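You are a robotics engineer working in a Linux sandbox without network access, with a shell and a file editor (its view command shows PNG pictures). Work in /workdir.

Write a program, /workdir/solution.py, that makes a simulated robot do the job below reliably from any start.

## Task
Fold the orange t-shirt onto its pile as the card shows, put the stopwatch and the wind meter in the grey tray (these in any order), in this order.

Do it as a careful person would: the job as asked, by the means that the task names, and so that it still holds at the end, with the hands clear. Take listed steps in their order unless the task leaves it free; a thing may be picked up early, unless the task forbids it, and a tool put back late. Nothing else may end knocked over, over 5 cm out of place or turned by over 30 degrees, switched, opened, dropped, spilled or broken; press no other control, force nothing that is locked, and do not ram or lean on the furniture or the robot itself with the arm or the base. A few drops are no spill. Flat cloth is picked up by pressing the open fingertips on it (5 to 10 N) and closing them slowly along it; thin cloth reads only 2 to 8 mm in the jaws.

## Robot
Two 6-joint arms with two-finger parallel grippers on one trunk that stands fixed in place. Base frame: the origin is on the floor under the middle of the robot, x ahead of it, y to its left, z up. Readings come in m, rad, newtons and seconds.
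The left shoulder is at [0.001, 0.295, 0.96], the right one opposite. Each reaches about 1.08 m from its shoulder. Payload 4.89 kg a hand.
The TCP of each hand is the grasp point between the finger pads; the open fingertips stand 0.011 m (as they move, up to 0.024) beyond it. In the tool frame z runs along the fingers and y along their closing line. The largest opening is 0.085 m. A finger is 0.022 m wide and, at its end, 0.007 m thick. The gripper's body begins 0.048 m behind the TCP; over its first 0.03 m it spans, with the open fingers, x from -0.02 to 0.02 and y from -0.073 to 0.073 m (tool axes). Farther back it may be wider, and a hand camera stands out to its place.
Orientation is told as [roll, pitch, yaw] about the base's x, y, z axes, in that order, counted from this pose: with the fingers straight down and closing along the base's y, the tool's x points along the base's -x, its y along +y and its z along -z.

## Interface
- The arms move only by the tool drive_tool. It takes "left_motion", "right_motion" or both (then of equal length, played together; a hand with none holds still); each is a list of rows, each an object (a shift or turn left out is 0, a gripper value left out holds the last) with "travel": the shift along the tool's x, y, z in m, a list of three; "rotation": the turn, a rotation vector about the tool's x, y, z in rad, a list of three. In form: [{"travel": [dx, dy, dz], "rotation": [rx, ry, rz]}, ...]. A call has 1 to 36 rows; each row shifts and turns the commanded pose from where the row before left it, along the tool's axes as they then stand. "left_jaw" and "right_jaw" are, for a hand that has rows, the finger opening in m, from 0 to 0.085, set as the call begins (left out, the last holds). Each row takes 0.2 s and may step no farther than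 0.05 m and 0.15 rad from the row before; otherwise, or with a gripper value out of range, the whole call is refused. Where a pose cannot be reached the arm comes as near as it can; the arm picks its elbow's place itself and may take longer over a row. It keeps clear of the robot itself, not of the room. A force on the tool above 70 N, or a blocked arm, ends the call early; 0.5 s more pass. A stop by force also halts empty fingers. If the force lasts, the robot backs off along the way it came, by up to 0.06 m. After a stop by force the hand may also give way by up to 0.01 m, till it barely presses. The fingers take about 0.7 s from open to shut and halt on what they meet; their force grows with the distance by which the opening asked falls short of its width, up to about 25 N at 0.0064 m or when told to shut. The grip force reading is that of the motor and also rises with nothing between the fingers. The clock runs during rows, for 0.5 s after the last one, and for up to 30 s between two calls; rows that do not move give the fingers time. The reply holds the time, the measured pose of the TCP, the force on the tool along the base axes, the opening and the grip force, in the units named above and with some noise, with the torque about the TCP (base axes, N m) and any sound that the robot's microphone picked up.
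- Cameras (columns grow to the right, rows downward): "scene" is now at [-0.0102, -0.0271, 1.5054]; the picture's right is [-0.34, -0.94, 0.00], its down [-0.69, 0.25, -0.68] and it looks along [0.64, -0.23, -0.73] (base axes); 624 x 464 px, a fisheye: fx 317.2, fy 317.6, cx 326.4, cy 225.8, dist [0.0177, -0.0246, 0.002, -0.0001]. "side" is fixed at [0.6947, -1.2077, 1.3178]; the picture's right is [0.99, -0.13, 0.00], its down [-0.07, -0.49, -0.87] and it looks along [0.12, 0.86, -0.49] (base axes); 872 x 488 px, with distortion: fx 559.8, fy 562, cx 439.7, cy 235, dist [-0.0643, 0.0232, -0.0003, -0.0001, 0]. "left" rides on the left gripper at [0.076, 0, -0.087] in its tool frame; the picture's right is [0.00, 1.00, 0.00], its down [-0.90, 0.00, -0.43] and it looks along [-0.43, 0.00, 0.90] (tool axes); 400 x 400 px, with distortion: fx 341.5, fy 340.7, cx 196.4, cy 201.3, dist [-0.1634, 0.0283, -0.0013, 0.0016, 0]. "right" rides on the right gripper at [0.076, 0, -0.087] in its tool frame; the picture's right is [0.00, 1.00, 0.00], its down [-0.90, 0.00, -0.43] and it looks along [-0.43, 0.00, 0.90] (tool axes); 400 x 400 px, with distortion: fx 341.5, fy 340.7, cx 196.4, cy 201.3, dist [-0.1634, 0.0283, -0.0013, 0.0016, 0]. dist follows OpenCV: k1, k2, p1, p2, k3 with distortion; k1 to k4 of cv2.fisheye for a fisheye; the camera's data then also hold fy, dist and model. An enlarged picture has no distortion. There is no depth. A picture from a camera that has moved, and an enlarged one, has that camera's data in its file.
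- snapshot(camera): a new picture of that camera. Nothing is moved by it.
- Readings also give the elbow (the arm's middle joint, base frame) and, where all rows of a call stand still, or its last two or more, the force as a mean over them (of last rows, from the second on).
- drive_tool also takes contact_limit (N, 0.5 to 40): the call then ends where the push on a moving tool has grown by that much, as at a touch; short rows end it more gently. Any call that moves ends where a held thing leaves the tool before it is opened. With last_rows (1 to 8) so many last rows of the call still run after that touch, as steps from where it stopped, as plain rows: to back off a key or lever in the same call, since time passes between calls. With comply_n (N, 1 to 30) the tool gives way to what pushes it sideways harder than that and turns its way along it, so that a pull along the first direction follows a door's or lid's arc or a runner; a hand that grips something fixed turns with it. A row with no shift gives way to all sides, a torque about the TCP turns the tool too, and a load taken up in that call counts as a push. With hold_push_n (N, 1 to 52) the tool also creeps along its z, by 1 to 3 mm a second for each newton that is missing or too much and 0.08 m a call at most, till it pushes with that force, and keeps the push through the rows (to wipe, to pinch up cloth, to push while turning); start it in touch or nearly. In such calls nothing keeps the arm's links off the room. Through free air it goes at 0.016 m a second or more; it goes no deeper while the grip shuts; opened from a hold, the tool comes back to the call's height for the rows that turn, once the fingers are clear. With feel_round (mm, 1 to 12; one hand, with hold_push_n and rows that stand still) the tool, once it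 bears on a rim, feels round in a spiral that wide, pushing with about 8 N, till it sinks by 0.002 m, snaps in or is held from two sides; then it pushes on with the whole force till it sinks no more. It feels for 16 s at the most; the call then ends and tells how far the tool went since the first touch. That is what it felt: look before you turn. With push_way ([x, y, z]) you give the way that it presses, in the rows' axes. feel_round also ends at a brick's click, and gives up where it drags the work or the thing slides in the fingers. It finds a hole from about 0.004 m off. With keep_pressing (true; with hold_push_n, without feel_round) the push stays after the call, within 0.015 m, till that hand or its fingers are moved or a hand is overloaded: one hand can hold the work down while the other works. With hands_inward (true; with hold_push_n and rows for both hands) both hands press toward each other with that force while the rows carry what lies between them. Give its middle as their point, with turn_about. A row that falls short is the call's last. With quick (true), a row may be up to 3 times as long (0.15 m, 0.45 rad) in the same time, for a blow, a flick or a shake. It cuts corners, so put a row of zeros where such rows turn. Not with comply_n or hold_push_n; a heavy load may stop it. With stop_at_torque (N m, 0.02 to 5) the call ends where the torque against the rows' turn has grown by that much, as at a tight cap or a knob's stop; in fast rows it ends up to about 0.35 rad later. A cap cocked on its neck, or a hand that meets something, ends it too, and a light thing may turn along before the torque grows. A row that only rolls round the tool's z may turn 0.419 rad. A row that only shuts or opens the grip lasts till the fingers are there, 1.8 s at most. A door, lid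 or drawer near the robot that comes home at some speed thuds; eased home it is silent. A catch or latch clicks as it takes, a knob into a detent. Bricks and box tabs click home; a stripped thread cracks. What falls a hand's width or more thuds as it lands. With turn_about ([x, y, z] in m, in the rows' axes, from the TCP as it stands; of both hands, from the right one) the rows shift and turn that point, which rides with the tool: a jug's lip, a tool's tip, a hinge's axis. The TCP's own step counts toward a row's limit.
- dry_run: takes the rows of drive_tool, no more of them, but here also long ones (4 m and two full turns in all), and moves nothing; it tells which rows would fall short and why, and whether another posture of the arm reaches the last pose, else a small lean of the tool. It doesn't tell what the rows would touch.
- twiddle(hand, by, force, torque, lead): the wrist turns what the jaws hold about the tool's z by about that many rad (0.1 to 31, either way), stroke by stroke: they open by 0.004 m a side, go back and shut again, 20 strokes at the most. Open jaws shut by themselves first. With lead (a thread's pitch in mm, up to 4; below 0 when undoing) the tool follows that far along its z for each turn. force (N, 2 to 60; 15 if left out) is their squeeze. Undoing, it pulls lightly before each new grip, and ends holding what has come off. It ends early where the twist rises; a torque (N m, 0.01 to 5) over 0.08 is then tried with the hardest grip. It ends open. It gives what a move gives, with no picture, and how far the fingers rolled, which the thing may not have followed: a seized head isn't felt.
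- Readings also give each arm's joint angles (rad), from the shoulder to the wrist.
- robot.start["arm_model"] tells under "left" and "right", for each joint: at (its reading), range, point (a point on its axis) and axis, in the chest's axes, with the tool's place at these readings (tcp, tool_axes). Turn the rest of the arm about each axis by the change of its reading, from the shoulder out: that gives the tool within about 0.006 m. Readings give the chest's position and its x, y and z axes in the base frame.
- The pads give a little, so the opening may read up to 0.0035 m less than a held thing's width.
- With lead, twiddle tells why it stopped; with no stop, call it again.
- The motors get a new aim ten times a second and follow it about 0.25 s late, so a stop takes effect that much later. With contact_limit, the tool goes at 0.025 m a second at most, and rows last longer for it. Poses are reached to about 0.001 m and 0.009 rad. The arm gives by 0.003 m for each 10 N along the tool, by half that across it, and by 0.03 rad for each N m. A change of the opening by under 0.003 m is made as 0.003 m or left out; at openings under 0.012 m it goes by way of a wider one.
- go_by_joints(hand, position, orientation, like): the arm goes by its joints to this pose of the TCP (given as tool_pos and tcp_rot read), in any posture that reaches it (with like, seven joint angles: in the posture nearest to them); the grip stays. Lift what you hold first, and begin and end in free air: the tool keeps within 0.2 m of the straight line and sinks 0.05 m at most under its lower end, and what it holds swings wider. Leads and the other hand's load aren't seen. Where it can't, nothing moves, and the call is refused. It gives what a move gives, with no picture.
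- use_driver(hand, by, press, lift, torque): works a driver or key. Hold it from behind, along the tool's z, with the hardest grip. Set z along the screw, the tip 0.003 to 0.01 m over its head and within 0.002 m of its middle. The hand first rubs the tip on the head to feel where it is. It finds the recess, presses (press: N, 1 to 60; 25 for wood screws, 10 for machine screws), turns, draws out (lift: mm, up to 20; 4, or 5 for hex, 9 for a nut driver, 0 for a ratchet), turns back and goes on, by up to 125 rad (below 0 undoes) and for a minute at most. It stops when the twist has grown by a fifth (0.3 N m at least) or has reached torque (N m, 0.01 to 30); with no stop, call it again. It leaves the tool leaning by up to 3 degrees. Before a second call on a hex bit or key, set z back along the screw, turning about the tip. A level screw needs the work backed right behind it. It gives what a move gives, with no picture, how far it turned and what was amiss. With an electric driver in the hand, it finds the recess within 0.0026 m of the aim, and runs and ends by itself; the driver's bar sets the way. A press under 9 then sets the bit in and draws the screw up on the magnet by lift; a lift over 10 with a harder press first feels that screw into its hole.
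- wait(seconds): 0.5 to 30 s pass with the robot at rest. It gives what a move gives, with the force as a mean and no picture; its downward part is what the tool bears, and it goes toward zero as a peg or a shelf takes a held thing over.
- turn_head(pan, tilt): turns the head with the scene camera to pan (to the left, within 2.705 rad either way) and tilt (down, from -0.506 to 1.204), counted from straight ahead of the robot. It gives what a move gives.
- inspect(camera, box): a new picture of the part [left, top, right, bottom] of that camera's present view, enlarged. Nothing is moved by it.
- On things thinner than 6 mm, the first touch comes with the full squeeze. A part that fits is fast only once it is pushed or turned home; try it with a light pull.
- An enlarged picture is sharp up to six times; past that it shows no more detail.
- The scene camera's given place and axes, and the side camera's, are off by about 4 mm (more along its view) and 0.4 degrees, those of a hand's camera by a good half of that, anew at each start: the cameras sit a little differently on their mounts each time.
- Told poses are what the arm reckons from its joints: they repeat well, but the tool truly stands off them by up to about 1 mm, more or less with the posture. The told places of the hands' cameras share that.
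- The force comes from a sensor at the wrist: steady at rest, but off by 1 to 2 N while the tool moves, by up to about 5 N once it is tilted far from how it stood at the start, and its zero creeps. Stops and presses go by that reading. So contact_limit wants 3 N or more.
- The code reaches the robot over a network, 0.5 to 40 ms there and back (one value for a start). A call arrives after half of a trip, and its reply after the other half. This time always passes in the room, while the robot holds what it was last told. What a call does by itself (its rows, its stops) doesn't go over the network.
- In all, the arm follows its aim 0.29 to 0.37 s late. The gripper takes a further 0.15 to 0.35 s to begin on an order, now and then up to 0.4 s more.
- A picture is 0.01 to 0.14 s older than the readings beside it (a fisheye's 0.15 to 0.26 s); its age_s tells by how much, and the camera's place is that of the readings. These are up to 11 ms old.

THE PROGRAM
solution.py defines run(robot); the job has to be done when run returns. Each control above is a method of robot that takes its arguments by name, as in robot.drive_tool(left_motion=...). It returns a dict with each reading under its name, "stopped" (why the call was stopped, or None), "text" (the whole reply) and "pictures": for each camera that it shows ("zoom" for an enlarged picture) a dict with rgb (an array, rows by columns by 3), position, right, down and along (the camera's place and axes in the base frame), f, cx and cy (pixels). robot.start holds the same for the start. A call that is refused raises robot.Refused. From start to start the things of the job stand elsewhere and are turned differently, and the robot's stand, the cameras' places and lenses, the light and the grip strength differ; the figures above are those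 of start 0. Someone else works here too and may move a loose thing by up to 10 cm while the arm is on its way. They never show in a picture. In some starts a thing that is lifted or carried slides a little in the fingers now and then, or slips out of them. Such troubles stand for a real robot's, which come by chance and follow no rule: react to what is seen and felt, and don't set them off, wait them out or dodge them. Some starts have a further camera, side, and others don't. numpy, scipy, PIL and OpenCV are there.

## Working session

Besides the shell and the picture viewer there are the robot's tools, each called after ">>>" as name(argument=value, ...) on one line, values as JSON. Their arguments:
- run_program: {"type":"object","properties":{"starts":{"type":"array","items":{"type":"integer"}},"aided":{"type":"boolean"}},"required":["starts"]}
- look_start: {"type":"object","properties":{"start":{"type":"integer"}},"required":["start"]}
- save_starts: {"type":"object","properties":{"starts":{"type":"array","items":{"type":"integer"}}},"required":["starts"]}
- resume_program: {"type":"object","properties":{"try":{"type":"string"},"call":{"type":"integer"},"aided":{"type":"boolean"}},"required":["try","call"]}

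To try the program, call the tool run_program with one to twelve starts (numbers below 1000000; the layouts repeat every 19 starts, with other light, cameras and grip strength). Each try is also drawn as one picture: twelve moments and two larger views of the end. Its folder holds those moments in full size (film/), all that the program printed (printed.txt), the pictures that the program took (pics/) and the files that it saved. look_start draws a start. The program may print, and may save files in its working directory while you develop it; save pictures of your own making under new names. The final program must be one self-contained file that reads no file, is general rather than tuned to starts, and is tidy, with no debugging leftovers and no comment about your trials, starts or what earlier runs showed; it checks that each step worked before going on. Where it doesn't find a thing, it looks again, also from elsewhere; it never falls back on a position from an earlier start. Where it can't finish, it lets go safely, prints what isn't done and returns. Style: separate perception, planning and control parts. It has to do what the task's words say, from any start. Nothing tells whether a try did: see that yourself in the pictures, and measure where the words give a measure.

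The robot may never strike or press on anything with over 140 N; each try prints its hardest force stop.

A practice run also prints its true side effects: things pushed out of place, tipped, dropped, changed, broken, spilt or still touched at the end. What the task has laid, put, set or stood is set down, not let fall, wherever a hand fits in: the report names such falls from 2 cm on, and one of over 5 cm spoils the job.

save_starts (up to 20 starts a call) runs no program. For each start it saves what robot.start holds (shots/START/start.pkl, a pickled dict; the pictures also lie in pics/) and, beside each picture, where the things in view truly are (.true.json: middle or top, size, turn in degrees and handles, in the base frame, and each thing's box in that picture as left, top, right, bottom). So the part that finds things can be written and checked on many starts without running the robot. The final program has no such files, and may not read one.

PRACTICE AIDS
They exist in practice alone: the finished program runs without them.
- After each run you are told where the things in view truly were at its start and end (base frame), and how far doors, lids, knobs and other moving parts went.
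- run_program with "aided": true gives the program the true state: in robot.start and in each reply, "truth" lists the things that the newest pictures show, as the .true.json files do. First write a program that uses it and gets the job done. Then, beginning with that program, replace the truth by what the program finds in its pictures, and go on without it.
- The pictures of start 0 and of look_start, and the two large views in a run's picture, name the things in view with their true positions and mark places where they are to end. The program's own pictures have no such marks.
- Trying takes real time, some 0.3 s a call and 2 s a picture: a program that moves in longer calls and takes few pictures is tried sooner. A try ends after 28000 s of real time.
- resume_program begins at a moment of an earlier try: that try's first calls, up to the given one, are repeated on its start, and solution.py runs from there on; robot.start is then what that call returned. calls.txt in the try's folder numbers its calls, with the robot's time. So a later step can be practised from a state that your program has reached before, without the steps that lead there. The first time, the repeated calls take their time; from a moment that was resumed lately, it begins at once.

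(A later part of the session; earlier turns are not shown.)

```bash
cd /workdir && wc -l src/*.py exp/e6.py mock3.py && cat src/a_geom.py src/b_see.py
```

```text
  170 src/a_geom.py
  102 src/b_see.py
  309 src/c_plan.py
  116 src/d_ctrl.py
    1 src/keys.py
   28 src/z_dev.py
   65 exp/e6.py
   28 mock3.py
  819 total
import itertools

import cv2
import numpy as np
from scipy.optimize import least_squares
from scipy.spatial.transform import Rotation

HANDS = ("left", "right")
UP = np.array([0.0, 0.0, 1.0])
TOOL_DOWN = np.diag([-1.0, 1.0, -1.0])
TIP = 0.024                      # shut fingertips beyond the TCP
FINGER_WIDTH = 0.022
FINGER_THICKNESS = 0.007
WIDE_OPEN = 0.085
CAMERA_PLACE = np.array([0.076, 0.0, -0.087])


class Trouble(Exception):
    """A step did not work and trying again did not help."""


# --------------------------------------------------------------------------
# Geometry and the arms' model
# --------------------------------------------------------------------------

def other(hand):
    return HANDS[hand == "left"]


def dot(a, b):
    return (a * b).sum(-1)


def unit(a):
    a = np.asarray(a, float)
    return a / np.linalg.norm(a, axis=-1, keepdims=True)


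def flat(a):
    return np.asarray(a, float) * [1, 1, 0]


def left_of(a):
    return np.cross(UP, a)


def heading(a):
    return np.arctan2(a[..., 1], a[..., 0])


def direction(angle):
    angle = np.asarray(angle, float)
    return np.stack([np.cos(angle), np.sin(angle), 0 * angle], -1)


def wrap(angle):
    return (angle + np.pi) % (2 * np.pi) - np.pi


class Frame:
    """A level frame on the table: a point and a direction ahead."""

    def __init__(self, origin, angle):
        self.origin, self.angle = np.array(origin, float), float(angle)
        self.ahead = direction(self.angle)
        self.left = left_of(self.ahead)

    def at(self, ahead, left=0.0, up=0.0):
        return self.origin + ahead * self.ahead + left * self.left + up * UP

    def local(self, points):
        offset = np.asarray(points) - self.origin
        return np.stack([offset @ self.ahead, offset @ self.left], -1)

    def moved(self, ahead=0.0, left=0.0, turn=0.0):
        return Frame(self.at(ahead, left), self.angle + turn)


def grip_frame(line, lean=0.0, pitch=0.0, flip=1):
    """Tool axes for fingers that close across the level `line`.

    `pitch` tips the fingers along the line, `lean` to its left; `flip` turns
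    the hand by half a turn about them.
    """
    lean = np.asarray(lean, float)[..., None]
    pitch = np.asarray(pitch, float)[..., None]
    side = left_of(line)
    y = (side * np.cos(lean) + UP * np.sin(lean)) * flip
    z = (side * np.sin(lean) - UP * np.cos(lean)) * np.cos(pitch) + line * np.sin(pitch)
    y = np.broadcast_to(y, z.shape)
    return np.stack([np.cross(y, z), y, z], -1)


def tip_length(opening):
    """How far the fingertips stand beyond the TCP at this opening."""
    return 0.0245 - 0.0135 * (opening / WIDE_OPEN) ** 2.2


def tip_pose(tip, axes, opening=0.0):
    """The pose that puts the point between the fingertips at `tip`."""
    return tip - tip_length(opening) * axes[:, 2], axes


def tip_sag(axes, opening):
    """How far the lowest fingertip corner lies under the point between the tips."""
    return abs(axes[2, 0]) * FINGER_WIDTH / 2 + abs(axes[2, 1]) * (opening / 2 + FINGER_THICKNESS)


class Arm:
    """Closed-form model of one arm (elbow up), with its links as capsules."""

    RADII = np.array([0.06, 0.062, 0.045, 0.045, 0.045, 0.045, 0.028, 0.022, 0.014])

    def __init__(self, model, chest):
        points, axes = np.array(model["point"]), np.array(model["axis"])
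        normal = axes[1]
        self.base = points[0] + chest
        self.sign = -np.sign(axes[0][2])
        self.upper = np.linalg.norm(np.cross(points[3] - points[1], normal))
        self.fore = np.linalg.norm(np.cross(points[4] - points[3], normal))
        self.wrist_offset = (points[5] - points[0]) @ normal
        self.upper_offset = (points[1] - points[0]) @ normal
        self.wrist = abs((points[6] - points[5]) @ axes[5])
        self.tool = abs((np.array(model["tcp"]) - points[5]) @ axes[6])
        self.roll_limit = min(np.abs(model["range"][6]).min(), np.pi) - 0.12

    def solve(self, p, axes):
        """Spare reach, the two last joint angles and the links at the given poses."""
        p = np.broadcast_to(p, axes.shape[:-1])
        x, y, z = axes[..., 0], axes[..., 1], axes[..., 2]
        centre = p - self.tool * z
        out = centre - self.base
        radius = np.hypot(out[..., 0], out[..., 1])
        ahead = direction(heading(out) - np.arcsin(np.clip(self.wrist_offset / radius, -1, 1)))
        side = left_of(ahead)
        link = unit(np.cross(z, side))
        wrist2 = centre - self.wrist * link
        wrist1 = wrist2 - self.wrist_offset * side
        far, high = dot(wrist1 - self.base, ahead), (wrist1 - self.base)[..., 2]
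        span = np.hypot(far, high)
        bend = np.arccos(np.clip((span**2 - self.upper**2 - self.fore**2) / (2 * self.upper * self.fore), -1, 1))
        rise = np.arctan2(far, high) - np.arctan2(self.fore * np.sin(bend), self.upper + self.fore * np.cos(bend))
        elbow = self.base + self.upper * (np.sin(rise)[..., None] * ahead + np.cos(rise)[..., None] * UP)
        shift = self.upper_offset * side
        links = [(self.base + shift, elbow + shift), (elbow + 1.1 * shift, elbow), (elbow, wrist1),
                 (wrist1 - 0.02 * np.sign(self.wrist_offset) * side, wrist2), (wrist2 - 0.02 * link, centre),
                 (centre - 0.02 * z, p - 0.125 * z), (p - 0.075 * z - 0.035 * y, p - 0.075 * z + 0.035 * y),
                 (p - 0.11 * z, p - 0.095 * z + 0.078 * x), (p - 0.07 * z, p)]
        return {"reach": self.upper + self.fore - span,
                "swing": np.arcsin(np.clip(dot(z, side), -1, 1)),
                "roll": np.arctan2(-dot(y, link), -dot(x, link)),
                "links": np.stack([np.stack(ends, -2) for ends in links], -3)}


def gap(state_a, state_b):
    """The least distance between the two arms."""
    a, b = state_a["links"], state_b["links"]
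    along = np.linspace(0, 1, 7)[:, None]
    points = (a[..., :1, :] + (a[..., 1:, :] - a[..., :1, :]) * along)[..., :, None, :, :]
    start = b[..., None, :, :1, :]
    axis = b[..., None, :, 1:, :] - start
    foot = np.clip(dot(points - start, axis) / dot(axis, axis), 0, 1)[..., None]
    distance = np.linalg.norm(points - start - foot * axis, axis=-1).min(-1)
    return (distance - Arm.RADII[:, None] - Arm.RADII).min((-1, -2))


def lowest(state):
    """The height of the arm's lowest part, the fingers apart."""
    return (state["links"][..., :-1, :, 2].min(-1) - Arm.RADII[:-1]).min(-1)


# --------------------------------------------------------------------------
# Perception
# --------------------------------------------------------------------------

def project(picture, points):
    """The pixels at which a picture shows points of the base frame."""
    offset = points - np.asarray(picture["position"])
    depth = np.maximum(offset @ np.asarray(picture["along"]), 1e-3)
    x, y = offset @ np.asarray(picture["right"]) / depth, offset @ np.asarray(picture["down"]) / depth
    k = picture.get("dist")
    if k is not None and picture.get("model") == "fisheye":
        radius = np.hypot(x, y) + 1e-9
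        angle = np.arctan(radius)
        scale = angle * np.polyval([*k[3::-1], 1], angle**2) / radius
        x, y = x * scale, y * scale
    elif k is not None:
        square = np.minimum(x * x + y * y, 1.5)
        scale = 1 + k[0] * square + k[1] * square**2 + k[4] * square**3
        x, y = (x * scale + 2 * k[2] * x * y + k[3] * (square + 2 * x * x),
                y * scale + k[2] * (square + 2 * y * y) + 2 * k[3] * x * y)
    return picture["f"] * x + picture["cx"], picture.get("fy", picture["f"]) * y + picture["cy"]


class TopView:
    """A picture redrawn as a map of the level plane through `centre`."""

    def __init__(self, picture, centre, half, cell=0.0015):
        steps = np.arange(-half, half, cell)
        x, y = np.meshgrid(centre[0] - steps, centre[1] - steps, indexing="ij")
        self.points, self.cell = np.stack([x, y, np.full_like(x, centre[2])], -1), cell
        column, row = (a.astype("f4") for a in project(picture, self.points))
        self.rgb = cv2.remap(np.ascontiguousarray(picture["rgb"]), column, row, cv2.INTER_LINEAR)

    def outline(self, mask):
        contours = cv2.findContours(mask.astype("u1"), cv2.RETR_EXTERNAL, cv2.CHAIN_APPROX_NONE)[0]
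        pixels = max(contours, key=len)[:, 0]
        return self.points[pixels[:, 1], pixels[:, 0]]


def is_orange(rgb):
    red, green, blue = np.moveaxis(rgb.astype(float), -1, 0)
    return (red - blue > 0.22 * (red + green + blue)) & (red > 60) & (green < 0.75 * red)


def cloth_outline(picture, centre, half):
    """The outline of the orange cloth that lies about `centre`."""
    view = TopView(picture, centre, half)
    mask = cv2.morphologyEx(is_orange(view.rgb).astype("u1"), cv2.MORPH_OPEN, np.ones((3, 3)))
    count, labels, stats, middles = cv2.connectedComponentsWithStats(mask)
    if count < 2:
        raise Trouble("the shirt is not where it was left")
    distance = np.linalg.norm(middles[1:] - len(mask) / 2, axis=1) * view.cell
    return view.outline(labels == 1 + np.argmax(stats[1:, cv2.CC_STAT_AREA] * np.exp(-distance / 0.1)))


def fit_line(frame, points):
    """The frame turned and shifted sideways so that it runs along most of the points."""
    local = frame.local(points)
    if len(local) < 10:
        raise Trouble("an edge of the shirt is not in sight")
    keep = np.ones(len(local), bool)
    for _ in range(4):
        slope, offset = np.polyfit(*local[keep].T, 1)
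        miss = np.abs(local[:, 1] - slope * local[:, 0] - offset)
        keep = miss <= max(np.percentile(miss, 70), 0.002)
    return frame.moved(0, offset, np.arctan(slope))


def fit_box(outline, angle):
    """A frame at the middle of a folded shape's near end, with its length and width."""
    def misfit(trial):
        local = Frame(outline[0], trial).local(outline)
        edges = np.percentile(local, [4, 96], axis=0)
        return np.minimum(np.abs(local[:, None] - edges).min((1, 2)), 0.012).mean()

    frame = Frame(outline[0], min(angle + np.radians(np.arange(-25, 25, 0.25)), key=misfit))
    local = frame.local(outline)
    low, high = np.percentile(local, [4, 96], axis=0)
    x, y = (local - (low + high) / 2).T
    sides, ends = np.abs(x) < 0.4 * (high - low)[0], np.abs(y) < 0.4 * (high - low)[1]
    right, left = np.median(local[sides & (y < 0), 1]), np.median(local[sides & (y > 0), 1])
    near, far = np.median(local[ends & (x < 0), 0]), np.percentile(local[ends & (x > 0), 0], 92)
    return frame.moved(near, (left + right) / 2), far - near, left - right


def open_side(outline, guess, side):
    """For a shirt with one side folded in: its folded edge, and the open side's hem and cuff.

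    Gives a frame at the hem's end of the folded edge, the side seam's distance
    from that edge at the hem, and the cuff's two ends.
    """
    x, y = (guess.local(outline) * [1, side]).T
    edge = fit_line(guess, outline[(x > 0.04) & (x < 0.4) & (y < -0.04)])
    x, y = (edge.local(outline) * [1, side]).T
    edge = edge.moved(np.median(x[(x < 0.08) & (y > 0.17) & (y < 0.25)]))
    x, y = (edge.local(outline) * [1, side]).T
    seam = np.median(y[(x > 0.02) & (x < 0.06) & (y > 0.15)])
    tip = np.argmax(y + 0.2 * x)
    corner = np.argmax(np.where((y > y[tip] - 0.075) & (x > 0.2), 0.75 * y - x, -np.inf))
    return edge, seam, outline[corner], outline[tip]
```

```bash
cd /workdir && cat src/c_plan.py src/d_ctrl.py
```

```text
# --------------------------------------------------------------------------
# Planning
# --------------------------------------------------------------------------

ARM_GAP = 0.035
PINCH_PITCH = 0.44               # the most that a pinching hand may be tipped
FOLD_WIDTH = 0.205


class Track:
    """The way of one hand's fingertips, with the tilts wanted and how much each matters."""

    def __init__(self, tips, line, lean=0.0, pitch=0.0, firm_lean=0.5, firm_pitch=0.3):
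        self.tips = np.array(tips, float)
        count = len(self.tips)
        self.line = np.broadcast_to(line, (count, 3)).copy()
        self.want = np.array([np.broadcast_to(v, count) for v in (lean, pitch)], float)
        self.firm = np.array([np.broadcast_to(v, count) for v in (firm_lean, firm_pitch)], float)


class Plan:
    """Poses for each hand at each key of a motion."""

    def __init__(self, tracks, axes, cost, slack):
        self.tips = {h: tracks[h].tips for h in tracks}
        self.axes, self.cost, self.slack = axes, cost, slack
        self.first = None

    def poses(self, start, stop=None):
        return {h: [tip_pose(*key) for key in zip(self.tips[h][start:stop], self.axes[h][start:stop])]
                for h in self.tips}


def fit_tilts(arms, tracks, flips, floor, pinches, steps):
    """Tilt the hands as little as will keep them in reach, off the table and apart.

    The first `pinches` keys are pinches. With two of them, the hands are
    taken to come one after the other, so they may overlap at key 0.
    """
    hands = list(tracks)
    want = np.array([tracks[h].want for h in hands])
    firm = np.array([tracks[h].firm for h in hands])

    def evaluate(x):
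        tilts = x.reshape(x.shape[:-1] + want.shape)
        axes, states, slack = {}, {}, []
        for i, h in enumerate(hands):
            lean, pitch = tilts[..., i, 0, :], tilts[..., i, 1, :]
            axes[h] = grip_frame(tracks[h].line, lean, pitch, flips[h])
            state = states[h] = arms[h].solve(tracks[h].tips - TIP * axes[h][..., 2], axes[h])
            slack += [state["reach"] - 0.012, lowest(state) - floor,
                      0.1 * (arms[h].roll_limit - np.abs(np.unwrap(state["roll"]))),
                      0.1 * (1.25 - np.abs(state["swing"])),
                      0.1 * (PINCH_PITCH - np.abs(pitch[..., :pinches]))]
        if len(hands) == 2:
            slack.append((gap(*states.values()) - ARM_GAP)[..., max(pinches - 1, 0):])
        return tilts - want, axes, np.concatenate(slack, -1)

    def residuals(x):
        off, _, slack = evaluate(x)
        shape = x.shape[:-1] + (-1,)
        return np.concatenate([300 * np.minimum(slack, 0), (firm * off).reshape(shape),
                               1.5 * np.diff(off).reshape(shape)], -1)

    def jacobian(x):
        values = residuals(np.vstack([x, x + 1e-4 * np.eye(len(x))]))
        return (values[1:] - values[0]).T / 1e-4

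    x = want.ravel()
    if steps:
        x = least_squares(residuals, x, jacobian, max_nfev=steps, ftol=2e-3).x
    _, axes, slack = evaluate(x)
    plan = Plan(tracks, axes, 0.5 * (residuals(x) ** 2).sum(), slack.min())
    plan.tilts, plan.flips = x.reshape(want.shape), flips
    return plan


def best_plan(arms, choices, floor):
    """The cheapest plan among several sets of tracks, each hand turned either way round.

    A choice is (tracks, first). With two hands, key 0 is the pinch of the hand
    `first` and key 1 that of the other, for which the first may lean aside.
    """
    trials = []
    for tracks, first in choices:
        usable = []
        for h, track in tracks.items():
            alone = [fit_tilts(arms, {h: track}, {h: flip}, floor, len(tracks), 8) for flip in (1, -1)]
            least = min(plan.cost for plan in alone)
            usable.append([plan.flips[h] for plan in alone if plan.cost < 2 * least + 1])
        for flips in itertools.product(*usable):
            flips = dict(zip(tracks, flips))
            trials.append((fit_tilts(arms, tracks, flips, floor, len(tracks), 6).cost, tracks, flips, first))
    trials.sort(key=lambda trial: trial[0])
    plans = []
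    for _, tracks, flips, first in trials[:3]:
        plans.append(fit_tilts(arms, tracks, flips, floor, len(tracks), 40))
        plans[-1].first = first
        if plans[-1].cost < 0.3:
            break
    return min(plans, key=lambda plan: plan.cost)


def after_pinch(tracks, first):
    """Prefix the tracks with the key at which the hand `first` pinches alone."""
    out = {}
    for h, track in tracks.items():
        keys = np.r_[0, np.arange(len(track.tips))]
        out[h] = Track(track.tips[keys], track.line[keys], *track.want[:, keys], *track.firm[:, keys])
        out[h].want[0, :2] = 0
        out[h].firm[0, :2] = 20, (0.6 if h == first else 20)
    return out, first


def reach_along(arm, start, way, limit):
    """How far from `start` along the level `way` the hand stays within `limit` of its shoulder."""
    offset = flat(start - arm.base)
    return np.sqrt(max(limit**2 - (offset @ left_of(way)) ** 2, 0)) - offset @ way


def turn_over_tracks(arms, shirt, goal, side, hem_hand):
    """Lift the shirt by one side's fold line and lay it face down, that side folded in.

    `shirt` and `goal` are frames at the hem's middle; `side` is 1 for the
    shirt's left fold line as seen from the hem, -1 for its right.
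    """
    fold = FOLD_WIDTH / 2 + 0.005
    top_hand = other(hem_hand)
    line = shirt.at(0, side * fold)
    ends = {hem_hand: 0.022, top_hand: min(0.452, reach_along(arms[top_hand], line, shirt.ahead, 1.012))}
    span = ends[top_hand] - ends[hem_hand] - 0.001
    away = side * goal.left
    rest = {h: goal.at(ends[h], -side * (fold - 0.022)) for h in ends}
    room = {h: reach_along(arms[h], rest[h], away, 1.065) for h in ends}
    room[top_hand] = min(room[top_hand], 0.46, room[hem_hand] + 0.12)
    room[hem_hand] = min(room[hem_hand], room[top_hand])
    heights = np.array([0.395, 0.36, 0.30, 0.24, 0.18, 0.12, 0.07, 0.035, 0.014])
    share = np.r_[1, 0.89 * (heights[1:] - heights[-1]) / (heights[1] - heights[-1])]
    back = {top_hand: share * room[top_hand]}
    back[hem_hand] = np.minimum(back[top_hand], room[hem_hand] * np.interp(heights, [0, 0.3, 0.4], [0.1, 0.97, 1]))
    skew = np.arcsin((back[top_hand] - back[hem_hand]) / span)
    lay = rest[hem_hand] + np.outer(back[hem_hand], away) + np.outer(heights, UP)
    lay = np.vstack([lay, lay[-1] - 0.035 * away + 0.012 * UP, lay[-1] - 0.035 * away + 0.11 * UP])
    lay_angle = goal.angle + side * np.r_[skew, 0, 0]
    lay_middle = lay + span / 2 * direction(lay_angle)

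    start = line + (ends[hem_hand] + span / 2) * shirt.ahead
    progress = np.array([0, 0, 0.03, 0.2, 0.45, 0.7])
    lift_middle = start + np.outer(progress, flat(lay_middle[0] - start))
    lift_middle += np.outer([0, 0.06, 0.15, 0.26, 0.35, 0.39], UP)
    lift_angle = shirt.angle + progress * wrap(lay_angle[0] - shirt.angle)

    middle = np.vstack([lift_middle, lay_middle])
    lines = direction(np.r_[lift_angle, lay_angle])
    lean = side * np.r_[0, 0, 0, 0.1, 0.2, 0.3, 0.4 + 0.4 * (1 - share), 0.8, 0.6]
    firm = np.r_[[0.2] * 6, 1.3 - share, 1, 0.2]
    return {h: Track(middle + sign * span / 2 * lines, lines, lean, 0, firm, 0.25)
            for h, sign in ((hem_hand, -1), (top_hand, 1))}


def fold_over_track(grip, outward, crease, way, rest_height, pleat):
    """Carry an edge pinched at `grip` over the line through `crease`, in the direction `way`.

    `outward` is the edge's normal; the hand turns to its mirror image.
    """
    phase = np.linspace(0, 1, 8)
    radius = (crease - grip) @ way
    reach = radius - radius * np.cos(np.pi * phase) - (0.02 if pleat else 0.04) * phase
    rise = 0.8 * radius * np.sin(np.pi * phase) + rest_height * phase
    tips = grip + np.outer(reach, way) + np.outer(rise, UP)
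    tips = np.vstack([tips, tips[-1] + 0.04 * way + 0.006 * UP, tips[-1] + 0.05 * way + 0.1 * UP])
    skew = wrap(heading(outward) - heading(-way)) * np.r_[np.cos(np.pi * phase), -1, -1]
    out = direction(heading(-way) + skew)
    if pleat:
        return Track(tips, out, 0, np.r_[-0.3 + 1.4 * phase, 1.1, 0.8], 0.6, 1.0)
    return Track(tips, -left_of(out), np.r_[0.9 * phase**1.3, 0.9, 0.7], 0, 1.0, 0.4)


def hem_up_tracks(arms, strip, length, drag, hands, pleat, back=0.125, short=0.012):
    """Draw the strip toward its hem by `drag`, then lay the hem on the shoulders.

    `hands` are the hands for the strip's left and right corner.
    """
    start = 0.016
    fold = length / 2 - drag
    radius = length / 2 - 0.03
    keys = [(start, 0.0), (start - 0.02, 0.06), (0.5 * (start + fold - back), 0.15), (fold - back, 0.21)]
    keys += [(fold + radius * x, radius * z + 0.02) for x, z in
             ((-0.15, 0.9), (0.2, 0.88), (0.5, 0.74), (0.75, 0.52), (0.92, 0.27))]
    end = fold + radius - short
    keys += [(end, 0.022), (end + 0.03, 0.02), (end + 0.03, 0.11)]
    tilt = np.array([0, -0.15, -0.3, -0.3, -0.1, 0.1, 0.25, 0.4, 0.5, 0.6, 0.6, 0.4])
    tracks = {}
    for hand, side in zip(hands, (1, -1)):
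        limit = reach_along(arms[hand], strip.at(0, side * 0.07), strip.ahead, 1.068)
        tips = [strip.at(min(x, limit), side * 0.07, z) for x, z in keys]
        if pleat:
            tracks[hand] = Track(tips, -strip.ahead, 0, tilt * 1.5 - 0.3 * (tilt == 0), 0.4, 0.4)
        else:
            tracks[hand] = Track(tips, strip.left, tilt, 0, 0.4, 0.3)
    return tracks


def carry_tracks(arm, packet, pile, pile_top):
    """Lift the packet by its fold and lay it on the pile the other side up.

    Both frames stand at the middle of the folded edge and point to the collar.
    """
    bite = 0.045
    lift = [packet.at(x, 0, z) for x, z in ((bite - 0.012, 0.008), (0.045, 0.08), (0.1, 0.18), (0.17, 0.28))]
    travel = min(0.2, reach_along(arm, pile.at(bite), pile.ahead, 1.088))
    high = pile.at(bite + travel, 0, pile_top + 0.25)
    via = pile.at(0.0, 0, pile_top + 0.27)
    share = np.array([0.2, 0.4, 0.6, 0.8])[:, None]
    carry = (1 - share) ** 2 * lift[-1] + 2 * share * (1 - share) * via + share**2 * high + 0.02 * UP
    lay = [high] + [pile.at(bite + travel * x, 0, pile_top + z) for x, z in
                    ((0.97, 0.21), (0.75, 0.16), (0.52, 0.11), (0.3, 0.065), (0.12, 0.032), (0, 0.016))]
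    off = [pile.at(bite - 0.06, 0, pile_top + 0.022), pile.at(bite - 0.08, 0, pile_top + 0.11)]
    lean = np.r_[-0.85, -0.7, -0.35, 0, 0.2, 0.4, 0.6, 0.8, [1.0] * 8, 0.8]
    firm = np.r_[20, 0.5, [0.3] * 6, [1.0] * 8, 0.2]
    turned = np.r_[[0] * 4, 0.27, 0.54, 0.8, [1] * 10]
    turn = wrap(pile.angle + np.pi - packet.angle)
    choices = []
    for angle in {turn, turn - 2 * np.pi * np.sign(turn)}:
        if abs(angle) < 4:
            lines = direction(packet.angle + np.pi / 2 + angle * turned)
            track = Track(np.vstack([lift, carry, lay, off]), lines, lean, 0, firm, np.r_[3, [0.4] * 10, [2] * 5, 0.4])
            choices.append(track)
    return choices


def glide(arm, start, goal, level):
    """Poses from start to goal that keep above `level` and turn the wrist the way it can go."""
    def split(axes):
        axis = np.cross(-UP, axes[:, 2])
        swing = axis / max(np.linalg.norm(axis), 1e-9) * np.arccos(np.clip(-axes[2, 2], -1, 1))
        return swing, heading(-Rotation.from_rotvec(-swing).apply(axes[:, 0]))

    def polar(p):
        return np.array([np.linalg.norm(flat(p - arm.base)), heading(p - arm.base), max(p[2], level)])

    share = np.linspace(0, 1, 11)[:, None]
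    radius, angle, height = (polar(start[0]) + share * (polar(goal[0]) - polar(start[0]))).T
    (swing0, twist0), (swing1, twist1) = split(start[1]), split(goal[1])
    swings = Rotation.from_rotvec(swing0 + share * (swing1 - swing0))
    options = []
    for extra in (0, -2 * np.pi, 2 * np.pi):
        twists = Rotation.from_rotvec((twist0 + share * (wrap(twist1 - twist0) + extra)) * UP)
        axes = (swings * twists).as_matrix() @ TOOL_DOWN
        points = flat(arm.base) + radius[:, None] * direction(angle) + np.outer(height, UP)
        state = arm.solve(points, axes)
        points -= 1.3 * np.maximum(0.008 - state["reach"], 0)[:, None] * direction(angle)
        options.append((np.abs(np.unwrap(state["roll"])).max(), points, axes))
    _, points, axes = min(options, key=lambda option: option[0])
    return list(zip(points, axes)) + [goal]


def free_ways(arms, now, goals, rests, level):
    """Ways to `goals` on which the arms keep apart: together, in turn, or by way of `rests`."""
    def schedule(stages):
        ways, at = {h: [] for h in HANDS}, dict(now)
        for stage in stages:
            moves = {h: glide(arms[h], at[h], pose, level) for h, pose in stage.items()}
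            count = len(next(iter(moves.values())))
            for h in HANDS:
                ways[h] += moves.get(h, [at[h]] * count)
            at.update(stage)
        dense = subdivide(now, ways, 0.04, 0.2)
        states = [arms[h].solve(*map(np.array, zip(*dense[h]))) for h in HANDS]
        moving = {h: ways[h] for h in HANDS if any(h in stage for stage in stages)}
        return gap(*states).min(), moving

    ends = {**rests, **goals}
    orders = [[goals]]
    if len(ends) == 2:
        orders += [[ends]] + [[{h: ends[h]}, {other(h): ends[other(h)]}] for h in HANDS]
        orders += [[{h: rests[h]}, {other(h): ends[other(h)]}, {h: ends[h]}] for h in rests]
    orders += [[{h: rests[h]}, {h: goals[h]}] for h in goals if h in rests]
    clear = min(ARM_GAP - 0.006, gap(*(arms[h].solve(*now[h]) for h in HANDS)) - 0.003)
    best = (0.018, None)
    for order in orders:
        least, ways = schedule(order)
        if least >= clear:
            return ways
        best = max(best, (least, ways), key=lambda option: option[0])
    return best[1]


def view_pose(arm, state, centre, height, along=None):
    """A pose from which the hand's camera sees `centre` from `height` above, clear of the fingers.

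    With `along`, the picture's rows run that way.
    """
    out = heading(centre - arm.base)
    if along is None:
        yaws = out + np.radians(np.arange(-90, 91, 15))
    else:
        yaws = heading(along) + np.radians([-100, -90, -80, 80, 90, 100])
    yaw, lean, pitch = (a.ravel() for a in np.meshgrid(yaws, *[np.radians(np.arange(-45, 46, 5))] * 2))
    axes = grip_frame(direction(yaw), lean, pitch)
    sight = axes @ unit([-0.28, 0, 0.96])
    points = centre + sight * height / sight[:, 2:] - axes @ CAMERA_PLACE
    solved = arm.solve(points, axes)
    cost = (np.arccos(-sight[:, 2]) + 0.04 * np.abs(solved["roll"] - state["roll"])
            + 50 * np.maximum(0.02 - solved["reach"], 0) + 10 * np.maximum(np.abs(solved["roll"]) - arm.roll_limit, 0))
    best = np.argmin(cost)
    return points[best], axes[best]


# --------------------------------------------------------------------------
# Control
# --------------------------------------------------------------------------

STILL_ROW = {"travel": [0, 0, 0], "rotation": [0, 0, 0]}


def subdivide(start, keys, step, turn):
    """Equally long lists of poses, one for each hand, with small steps between them."""
    poses, now = {h: [] for h in keys}, dict(start)
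    for targets in zip(*keys.values()):
        goal = dict(zip(keys, targets))
        spin = {h: Rotation.from_matrix(now[h][1].T @ goal[h][1]).as_rotvec() for h in keys}
        size = max(max(np.linalg.norm(goal[h][0] - now[h][0]) / step, np.linalg.norm(spin[h]) / turn) for h in keys)
        count = max(1, int(np.ceil(size)))
        for h in keys:
            for share in np.arange(1, count + 1) / count:
                poses[h].append((now[h][0] + share * (goal[h][0] - now[h][0]),
                                 now[h][1] @ Rotation.from_rotvec(share * spin[h]).as_matrix()))
        now = goal
    return poses


class Hands:
    """Moves the two arms and keeps their latest readings."""

    def __init__(self, robot):
        self.robot = robot
        self.readings = robot.start
        chest = np.array(robot.start["chest position"])
        self.arms = {h: Arm(robot.start["arm_model"][h], chest) for h in HANDS}
        self.table = None

    def pose(self, hand):
        axes = Rotation.from_euler("xyz", self.readings[hand + "_tcp_rot"]).as_matrix() @ TOOL_DOWN
        return np.array(self.readings[hand + "_tool_pos"], float), axes

    def state(self, hand):
        return self.arms[hand].solve(*self.pose(hand))

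    def opening(self, hand):
        return self.readings[hand + "_opening"]

    def tip(self, hand):
        p, axes = self.pose(hand)
        return p + tip_length(self.opening(hand)) * axes[:, 2]

    def drive(self, rows, jaws=None, **options):
        """One call of drive_tool; tells whether it ran to its end."""
        options.update({h + "_motion": rows[h] for h in rows})
        options.update({h + "_jaw": float(opening) for h, opening in (jaws or {}).items()})
        self.readings = self.robot.drive_tool(**options)
        return not self.readings.get("stopped")

    def follow(self, keys, step=0.04, turn=0.13, jaws=None, rest=0, **options):
        """Pass through the poses `keys` of each hand; tells whether nothing stopped the way."""
        poses = subdivide({h: self.pose(h) for h in keys}, keys, step, turn)
        poses = {h: way + way[-1:] * rest for h, way in poses.items()}
        for begin in range(0, len(next(iter(poses.values()))), 36):
            rows = {}
            for h, way in poses.items():
                p, axes = way[begin - 1] if begin else self.pose(h)
                rows[h] = []
                for q, next_axes in way[begin:begin + 36]:
                    rows[h].append({"travel": (axes.T @ (q - p)).tolist(),
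                                    "rotation": Rotation.from_matrix(axes.T @ next_axes).as_rotvec().tolist()})
                    p, axes = q, next_axes
            if not self.drive(rows, None if begin else jaws, **options):
                return False
        return True

    def set_jaws(self, jaws, rows=1, **options):
        return self.drive({h: [STILL_ROW] * rows for h in jaws}, jaws, **options)

    def rest_pose(self, hand):
        arm = self.arms[hand]
        outward = direction(0.5 * np.sign(arm.base[1]))
        return arm.base + 0.42 * outward + 0.15 * UP, grip_frame(outward)

    def travel(self, goals, jaws=None, holding=()):
        """Bring hands to `goals` well above the table; an idle hand makes way if it must."""
        ways = free_ways(self.arms, {h: self.pose(h) for h in HANDS}, goals,
                         {h: self.rest_pose(h) for h in HANDS if h not in holding}, self.table + 0.13)
        if ways is None:
            raise Trouble("the arms are in each other's way")
        if not self.follow(ways, 0.049, 0.145, jaws):
            raise Trouble("an arm was stopped on its way: " + self.readings["stopped"])

    def look(self, hand, centre, height, along=None):
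        """A picture from the hand's camera, taken from straight above `centre` if it can be."""
        self.travel({hand: view_pose(self.arms[hand], self.state(hand), centre, height, along)}, {hand: WIDE_OPEN})
        return self.robot.snapshot(camera=hand)["pictures"][hand]

    def pinch(self, poses, opening, holding=(), layers=0.003):
        """Press the open fingertips on the cloth at the (tip, axes) given and close them along it."""
        def at(height):
            return {h: tip_pose(tip + (height + tip_sag(axes, opening)) * UP, axes, opening)
                    for h, (tip, axes) in poses.items()}

        self.travel(at(layers + 0.015), {h: opening for h in poses}, holding)
        self.follow({h: [pose] for h, pose in at(layers).items()})
        self.set_jaws({h: 0.0 for h in poses}, 2, hold_push_n=6)
        return {h: self.opening(h) for h in poses}

    def pinch_both(self, plan, opening, layers=0.003):
        """The two pinches that begin a plan: at once, or the first hand leaning aside for the second."""
        first, second = plan.first, other(plan.first)
        keys = {h: (plan.tips[h][0], plan.axes[h][int(h == second)]) for h in HANDS}
        aside = plan.axes[first][1]
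        if gap(*(self.arms[h].solve(*tip_pose(*keys[h])) for h in HANDS)) > ARM_GAP - 0.004:
            return self.pinch(keys, opening, layers=layers)
        found = self.pinch({first: keys[first]}, opening, layers=layers)
        self.follow({first: [tip_pose(plan.tips[first][1] + (layers + 0.005 + tip_sag(aside, 0)) * UP, aside)]})
        return {**found, **self.pinch({second: keys[second]}, opening, [first], layers)}
```

```bash
cd /workdir && cat src/z_dev.py exp/e6.py mock3.py; head -c 1500 src/keys.py; cat t.py
```

```text
import builtins, time, re
_log=open('log.txt','w'); _t0=time.time(); _n=[0]
def log(*a): builtins.print(*a,file=_log,flush=True)
def _wrap():
    d=Hands.drive
    def drive(s,rows,jaws=None,**o):
        r=d(s,rows,jaws,**o); l=s.readings; import sys; f=sys._getframe(1); names=[]
        while f and len(names)<3:
            if f.f_code.co_name not in('follow','drive'): names.append(f.f_code.co_name)
            f=f.f_back
        log('<'.join(names[:2]),'t=%.1f r=%.0f'%(l['time_s'],time.time()-_t0),*['|%s %s F%s op %.4f g %.0f'%(h[0],np.round(l[h+'_tool_pos'],3).tolist(),l[h+'_force'],l[h+'_opening'],l[h+'_grasp_force']) for h in rows],[(k,str(v)[:130]) for k,v in l.items() if 'short' in k or 'sound' in k or (k=='stopped' and v)] or '')
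        return r
    Hands.drive=drive
    global best_plan,cloth_outline
    bp=best_plan
    def best_plan(*a):
        t=time.process_time(); p=bp(*a); log('PLAN cost %.2f slack %.3f'%(p.cost,p.slack),p.flips,p.first,'cpu %.1f'%(time.process_time()-t)); return p
    co=cloth_outline
    def cloth_outline(pic,c,half):
        o=co(pic,c,half); v=TopView(pic,c,half); px=np.round((c[:2]+half-o[:,:2])/v.cell)[:,::-1].astype(np.int32); _n[0]+=1
        cv2.imwrite('m_%d.png'%_n[0],cv2.polylines(v.rgb[...,::-1].copy(),[px],True,(255,0,0),1)); return o
_wrap()
def zoom(robot,P,w=0.6):
    p=robot.start['pictures'].get('side')
    if p is None: return
    u,v=project(p,np.array(P)); r=p['f']*w/((P-p['position'])@p['along'])/2; H,W=p['rgb'].shape[:2]
    if 20<u<W-20 and 20<v<H-20: robot.inspect(camera='side',box=[int(max(0,u-r)),int(max(0,v-r*0.6)),int(min(W,u+r)),int(min(H,v+r*0.6))])
V={0:('pleat',0),1:('sweep',1),2:('pleat',1),4:('sweep',0),6:('pleat',0),17:('ridge',1),8:('pleat',0),13:('sweep',1),11:('sweep',0)}
def which(robot):
    key=np.array(robot.start['left_tool_pos']+robot.start['right_tool_pos'])
    return int(np.argmin(np.abs(np.array(KEYS)-key).sum(1)))
def shift_thing(b,h,t,to,yaw_to):
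    c=np.array(t['centre']); yaw=np.radians(t['yaw']+90); head=heading(c-b.arms[h].base)
    if t['name']=='stopwatch': yaw=head
    yaw=head+(yaw-head+np.pi/2)%np.pi-np.pi/2
    g=(np.array([c[0],c[1],0.764]),grip_frame(direction(yaw))); y2=grip_frame(direction(yaw+(yaw_to-yaw+np.pi/2)%np.pi-np.pi/2))
    b.travel({h:g},{h:0.08}); b.set_jaws({h:0.0},3); p=np.array([to[0],to[1],0.765])
    b.follow({h:[(g[0]+0.04*UP,g[1]),(p+0.04*UP,y2),(p,y2)]}); b.set_jaws({h:0.08},2)
def main(robot):
    b=Hands(robot); b.table=0.74; k=which(robot); sv,hv=V[k]; log(k,sv,hv); arms=b.arms
    th={t['name']:t for t in robot.start['truth']}; t=th['orange t-shirt']; c=np.array(t['own_corners']); hem=(c[0]+c[1])/2; hem[2]=0.74
    S=Frame(hem,heading(np.array(t['neck'])-hem)); diag=abs(S.angle)>0.3
    phi,cu,cv,side,hh=(10,0.025,-0.05,-1,'right') if diag else (-88,0.1,0.195,1,'left')
    G=S.moved(cu,cv,np.radians(phi)); th_=other(hh)
    ns=sorted(('stopwatch','wind meter'),key=lambda n:np.array(th[n]['centre'])@S.ahead)
    for n,u in zip(ns,(0.68,0.86)):
        v=S.local(th[n]['centre'])[1]
        if not diag and v>-0.36: shift_thing(b,'right',th[n],S.at(u-0.609,-0.47),0)
        if diag and v>-0.3: shift_thing(b,'left',th[n],S.at(0.07,-0.36),S.angle)
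    P=best_plan(arms,[after_pinch(turn_over_tracks(arms,S,G,side,hh),hh)],0.75)
    b.pinch_both(P,0.036); b.follow(P.poses(2,8),0.04); b.follow(P.poses(8,16),0.035)
    b.set_jaws({h:0.016 for h in HANDS}); b.follow(P.poses(16))
    # second side
    c=G.at(0.25,side*0.07,0.003); o=cloth_outline(b.look(th_,c,0.55,G.ahead),c,0.33); o[:,2]=0.74
    E,seam,corner,tip=open_side(o,G,side); log('OPEN',G.local(E.origin).round(3),'turn %.1f'%np.degrees(E.angle-G.angle),'seam %.3f'%seam,E.local(corner).round(3),E.local(tip).round(3))
    way=-side*E.left; crease=E.at(0,side*FOLD_WIDTH); out=unit(side*left_of(tip-corner)); pleat=sv=='pleat'
    tr={hh:fold_over_track(E.at(0.032,side*(seam-0.017)),-way,crease,way,0.012,pleat),th_:fold_over_track(0.45*corner+0.55*tip-0.015*out,out,crease,way,0.018,pleat)}
    if not pleat:
        for h in tr: tr[h].line*=1; 
    P=best_plan(arms,[after_pinch(tr,hh)],0.745)
    b.pinch_both(P,0.032 if pleat else 0.03); b.follow(P.poses(2,9),0.03); zoom(robot,E.at(0.3,side*0.1),0.5)
    b.set_jaws({h:0.022 if pleat else 0.014 for h in HANDS}); b.follow(P.poses(9,10 if sv=='sweep' else None),0.03)
    if sv=='sweep':
        T={h:P.tips[h][8] for h in HANDS}; A={h:P.axes[h][10] for h in HANDS}
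        b.follow({h:[tip_pose(T[h]+x*way+z*UP,A[h]) for x,z in((0.04,0.04),(-0.03,0.035),(-0.025,-0.002),(0.035,-0.004),(0.04,0.08))] for h in HANDS},0.02,jaws={h:0.0 for h in HANDS})
    # hem up
    c=E.at(0.25,side*0.1,0.006); o=cloth_outline(b.look(th_,c,0.5,E.ahead),c,0.33); o[:,2]=0.74
    F,L,W=fit_box(o,E.angle); log('STRIP L %.3f W %.3f'%(L,W),E.local(F.origin).round(3)); zoom(robot,c,0.6)
    drag=0.29 if diag else 0.235
    tr=hem_up_tracks(arms,F,L,drag,HANDS if diag else HANDS[::-1],hv)
    P=best_plan(arms,[after_pinch(tr,'right')],0.755)
    b.pinch_both(P,0.032,0.006); c=F.at(L*0.75-drag,0,0.012)
    b.follow(P.poses(2,5),0.03); zoom(robot,c+0.08*UP,0.7); b.follow(P.poses(5,11),0.03); zoom(robot,c,0.5)
    b.set_jaws({h:0.024 for h in HANDS}); b.follow(P.poses(11),0.025)
    o=cloth_outline(b.look('left',c,0.36),c,0.22); o[:,2]=0.74; zoom(robot,c,0.4)
    K,L,W=fit_box(o,F.angle); log('PACKET L %.3f W %.3f'%(L,W),F.local(K.origin).round(3),'drag',drag)
    # onto the pile
    h='left'; pile=S.moved(0.972-0.124-0.609,0.409)
    P=best_plan(arms,[({h:t},h) for t in carry_tracks(arms[h],K,pile,0.042)],0.745); R=P.axes[h][0]
    y=R[:,1]*np.sign(R[2,1]); op=0.05
    at=lambda o,x:(K.at(x,0,0.0015)-tip_length(o)*R[:,2]+(o/2+0.007)*y+abs(R[2,0])*0.011*UP,R)
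    b.travel({h:at(op,-0.03),'right':b.rest_pose('right')},{h:op}); b.follow({h:[at(op,0.012)]},0.015)
    for o in(op*0.66,op*0.4): b.follow({h:[at(o,0.012)]},jaws={h:o},rest=1)
    b.follow({h:[at(0.012,0.012)]},jaws={h:0.0},rest=1)
    b.follow(P.poses(1,4),0.03); b.follow(P.poses(4,9),0.03,0.1,rest=4); zoom(robot,pile.at(0.15,0,0.15),0.7)
    b.follow(P.poses(9,12),0.025); zoom(robot,pile.at(0.15,0,0.1),0.6); b.follow(P.poses(12,15),0.025)
    b.set_jaws({h:0.025}); b.follow(P.poses(15),0.03); zoom(robot,pile.at(0.12,0,0.05),0.4)
    c=pile.at(0.12,0,0.055); cloth_outline(b.look(h,c,0.36),c,0.2)
def run(robot):
    try: main(robot)
    except Exception:
        import traceback; log(traceback.format_exc())
"""plan check with ideal cloth; also checks each driven row against the arm model"""
import sys,os; sys.path.insert(0,'/workdir'); from mock import *
os.makedirs('/tmp/m',exist_ok=True); os.chdir('/tmp/m')
g={}; exec(compile(open('/workdir/solution.py').read(),'solution.py','exec'),g)
Frame=g['Frame']; S={}
class M(Mock):
    def snapshot(s,camera): return {'pictures':{camera:None}}
    def drive_tool(s,**a):
        arms={h:g['Arm'](s.start['arm_model'][h],np.array(s.start['chest position'])) for h in('left','right')}
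        n=max(len(a.get(h+'_motion',[])) for h in arms); st={}
        for h in arms:
            p=np.array(s.st[h+'_tool_pos']);R=Rot.from_euler('xyz',s.st[h+'_tcp_rot']).as_matrix()@R0; L=[(p,R)]
            for r in a.get(h+'_motion',[{'travel':[0,0,0],'rotation':[0,0,0]}]*n):
                p=p+R@r['travel'];R=R@Rot.from_rotvec(r['rotation']).as_matrix(); L.append((p,R))
            st[h]=arms[h].solve(*map(np.array,zip(*L)))
            w=(st[h]['reach'].min(),g['lowest'](st[h]).min(),abs(np.unwrap(st[h]['roll'])).max())
            if w[0]<0.004 or w[1]<0.742 or w[2]>3.02: g['log']('WARN',h,np.round(w,3))
        gp=g['gap'](*st.values()).min()
        if gp<0.025: g['log']('WARN gap %.3f'%gp)
        return Mock.drive_tool(s,**a)
if __name__=='__main__':
    g['cloth_outline']=lambda *a:np.zeros((3,3)); g['zoom']=lambda *a:None
    def open_side(o,G,side):
        E=G.moved(0,-side*0.103); S.update(G=G,n=0,side=side); return E,0.287,E.at(0.283,side*0.32),E.at(0.387,side*0.377)
    def fit_box(o,a):
        S['n']+=1; return (S['G'],0.49,0.205) if S['n']==1 else (S['G'].moved(0.245-(0.235 if S['side']>0 else 0.29)),0.245,0.205)
    g.update(open_side=open_side,fit_box=fit_box)
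    for k in sys.argv[1:]: g['run'](M(int(k)))
KEYS= [[0.6362, 0.0011, 0.9911, 0.4366, -0.4777, 1.0642], [0.5601, -0.0005, 1.0632, 0.4932, -0.4608, 1.0477], [0.6662, 0.038, 0.9778, 0.4747, -0.4348, 1.018], [0.5561, 0.0712, 1.0321, 0.4961, -0.499, 0.9912], [0.5592, -0.0377, 1.0187, 0.4509, -0.492, 1.0178], [0.5594, 0.0272, 1.0725, 0.5193, -0.3904, 0.993], [0.6457, 0.0258, 0.9881, 0.4837, -0.5364, 1.0579], [0.5602, -0.0179, 1.0797, 0.5665, -0.5311, 0.9756], [0.485, 0.5123, 1.0003, 0.4456, -0.4309, 1.044], [0.6456, 0.0398, 0.9746, 0.6007, -0.4902, 1.0619], [0.6456, 0.0399, 0.9938, 0.5572, -0.5379, 1.0433], [0.4677, 0.6011, 1.0408, 0.4439, -0.4322, 1.052], [0.6665, 0.0501, 0.9856, 0.5196, -0.5087, 1.046], [0.3364, 0.5229, 1.0187, 0.5604, 0.0222, 1.0387], [0.5563, 0.0632, 1.0763, 0.4794, -0.3926, 1.0317], [0.5594, 0.0365, 1.0658, 0.493, -0.4681, 1.0375], [0.5599, -0.0044, 0.9924, 0.3204, -0.7115, 0.9805], [0.5563, -0.069, 1.0329, 0.5097, -0.5461, 1.0193], [0.5579, -0.0544, 1.0544, 0.4534, -0.5535, 1.0343]]
import sys,time,pickle,json,glob
exec(open('src/a_geom.py').read()); exec(open('src/c_plan.py').read())
np.set_printoptions(linewidth=200,suppress=True,precision=3)
def stand(k):
    s=pickle.load(open(f'shots/{k}/start.pkl','rb')); arms={h:Arm(s['arm_model'][h],np.array(s['chest position'])) for h in HANDS}
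    t=[t for f in glob.glob(f'shots/{k}/pics/*.true.json') for t in json.load(open(f))['things'] if t['name']=='orange t-shirt'][0]
    c=np.array(t['own_corners']); hem=(c[0]+c[1])/2; hem[2]=0.74
    return arms,Frame(hem,heading(np.array(t['neck'])-hem)),s
def show(tag,p,t0,full=True):
    print(tag,'cost %.2f slack %.3f'%(p.cost,p.slack),p.flips,p.first,'cpu %.1f'%(time.process_time()-t0))
    if full:
        for a in np.degrees(p.tilts).round().astype(int).reshape(-1,p.tilts.shape[-1]): print('    ',a.tolist())
```

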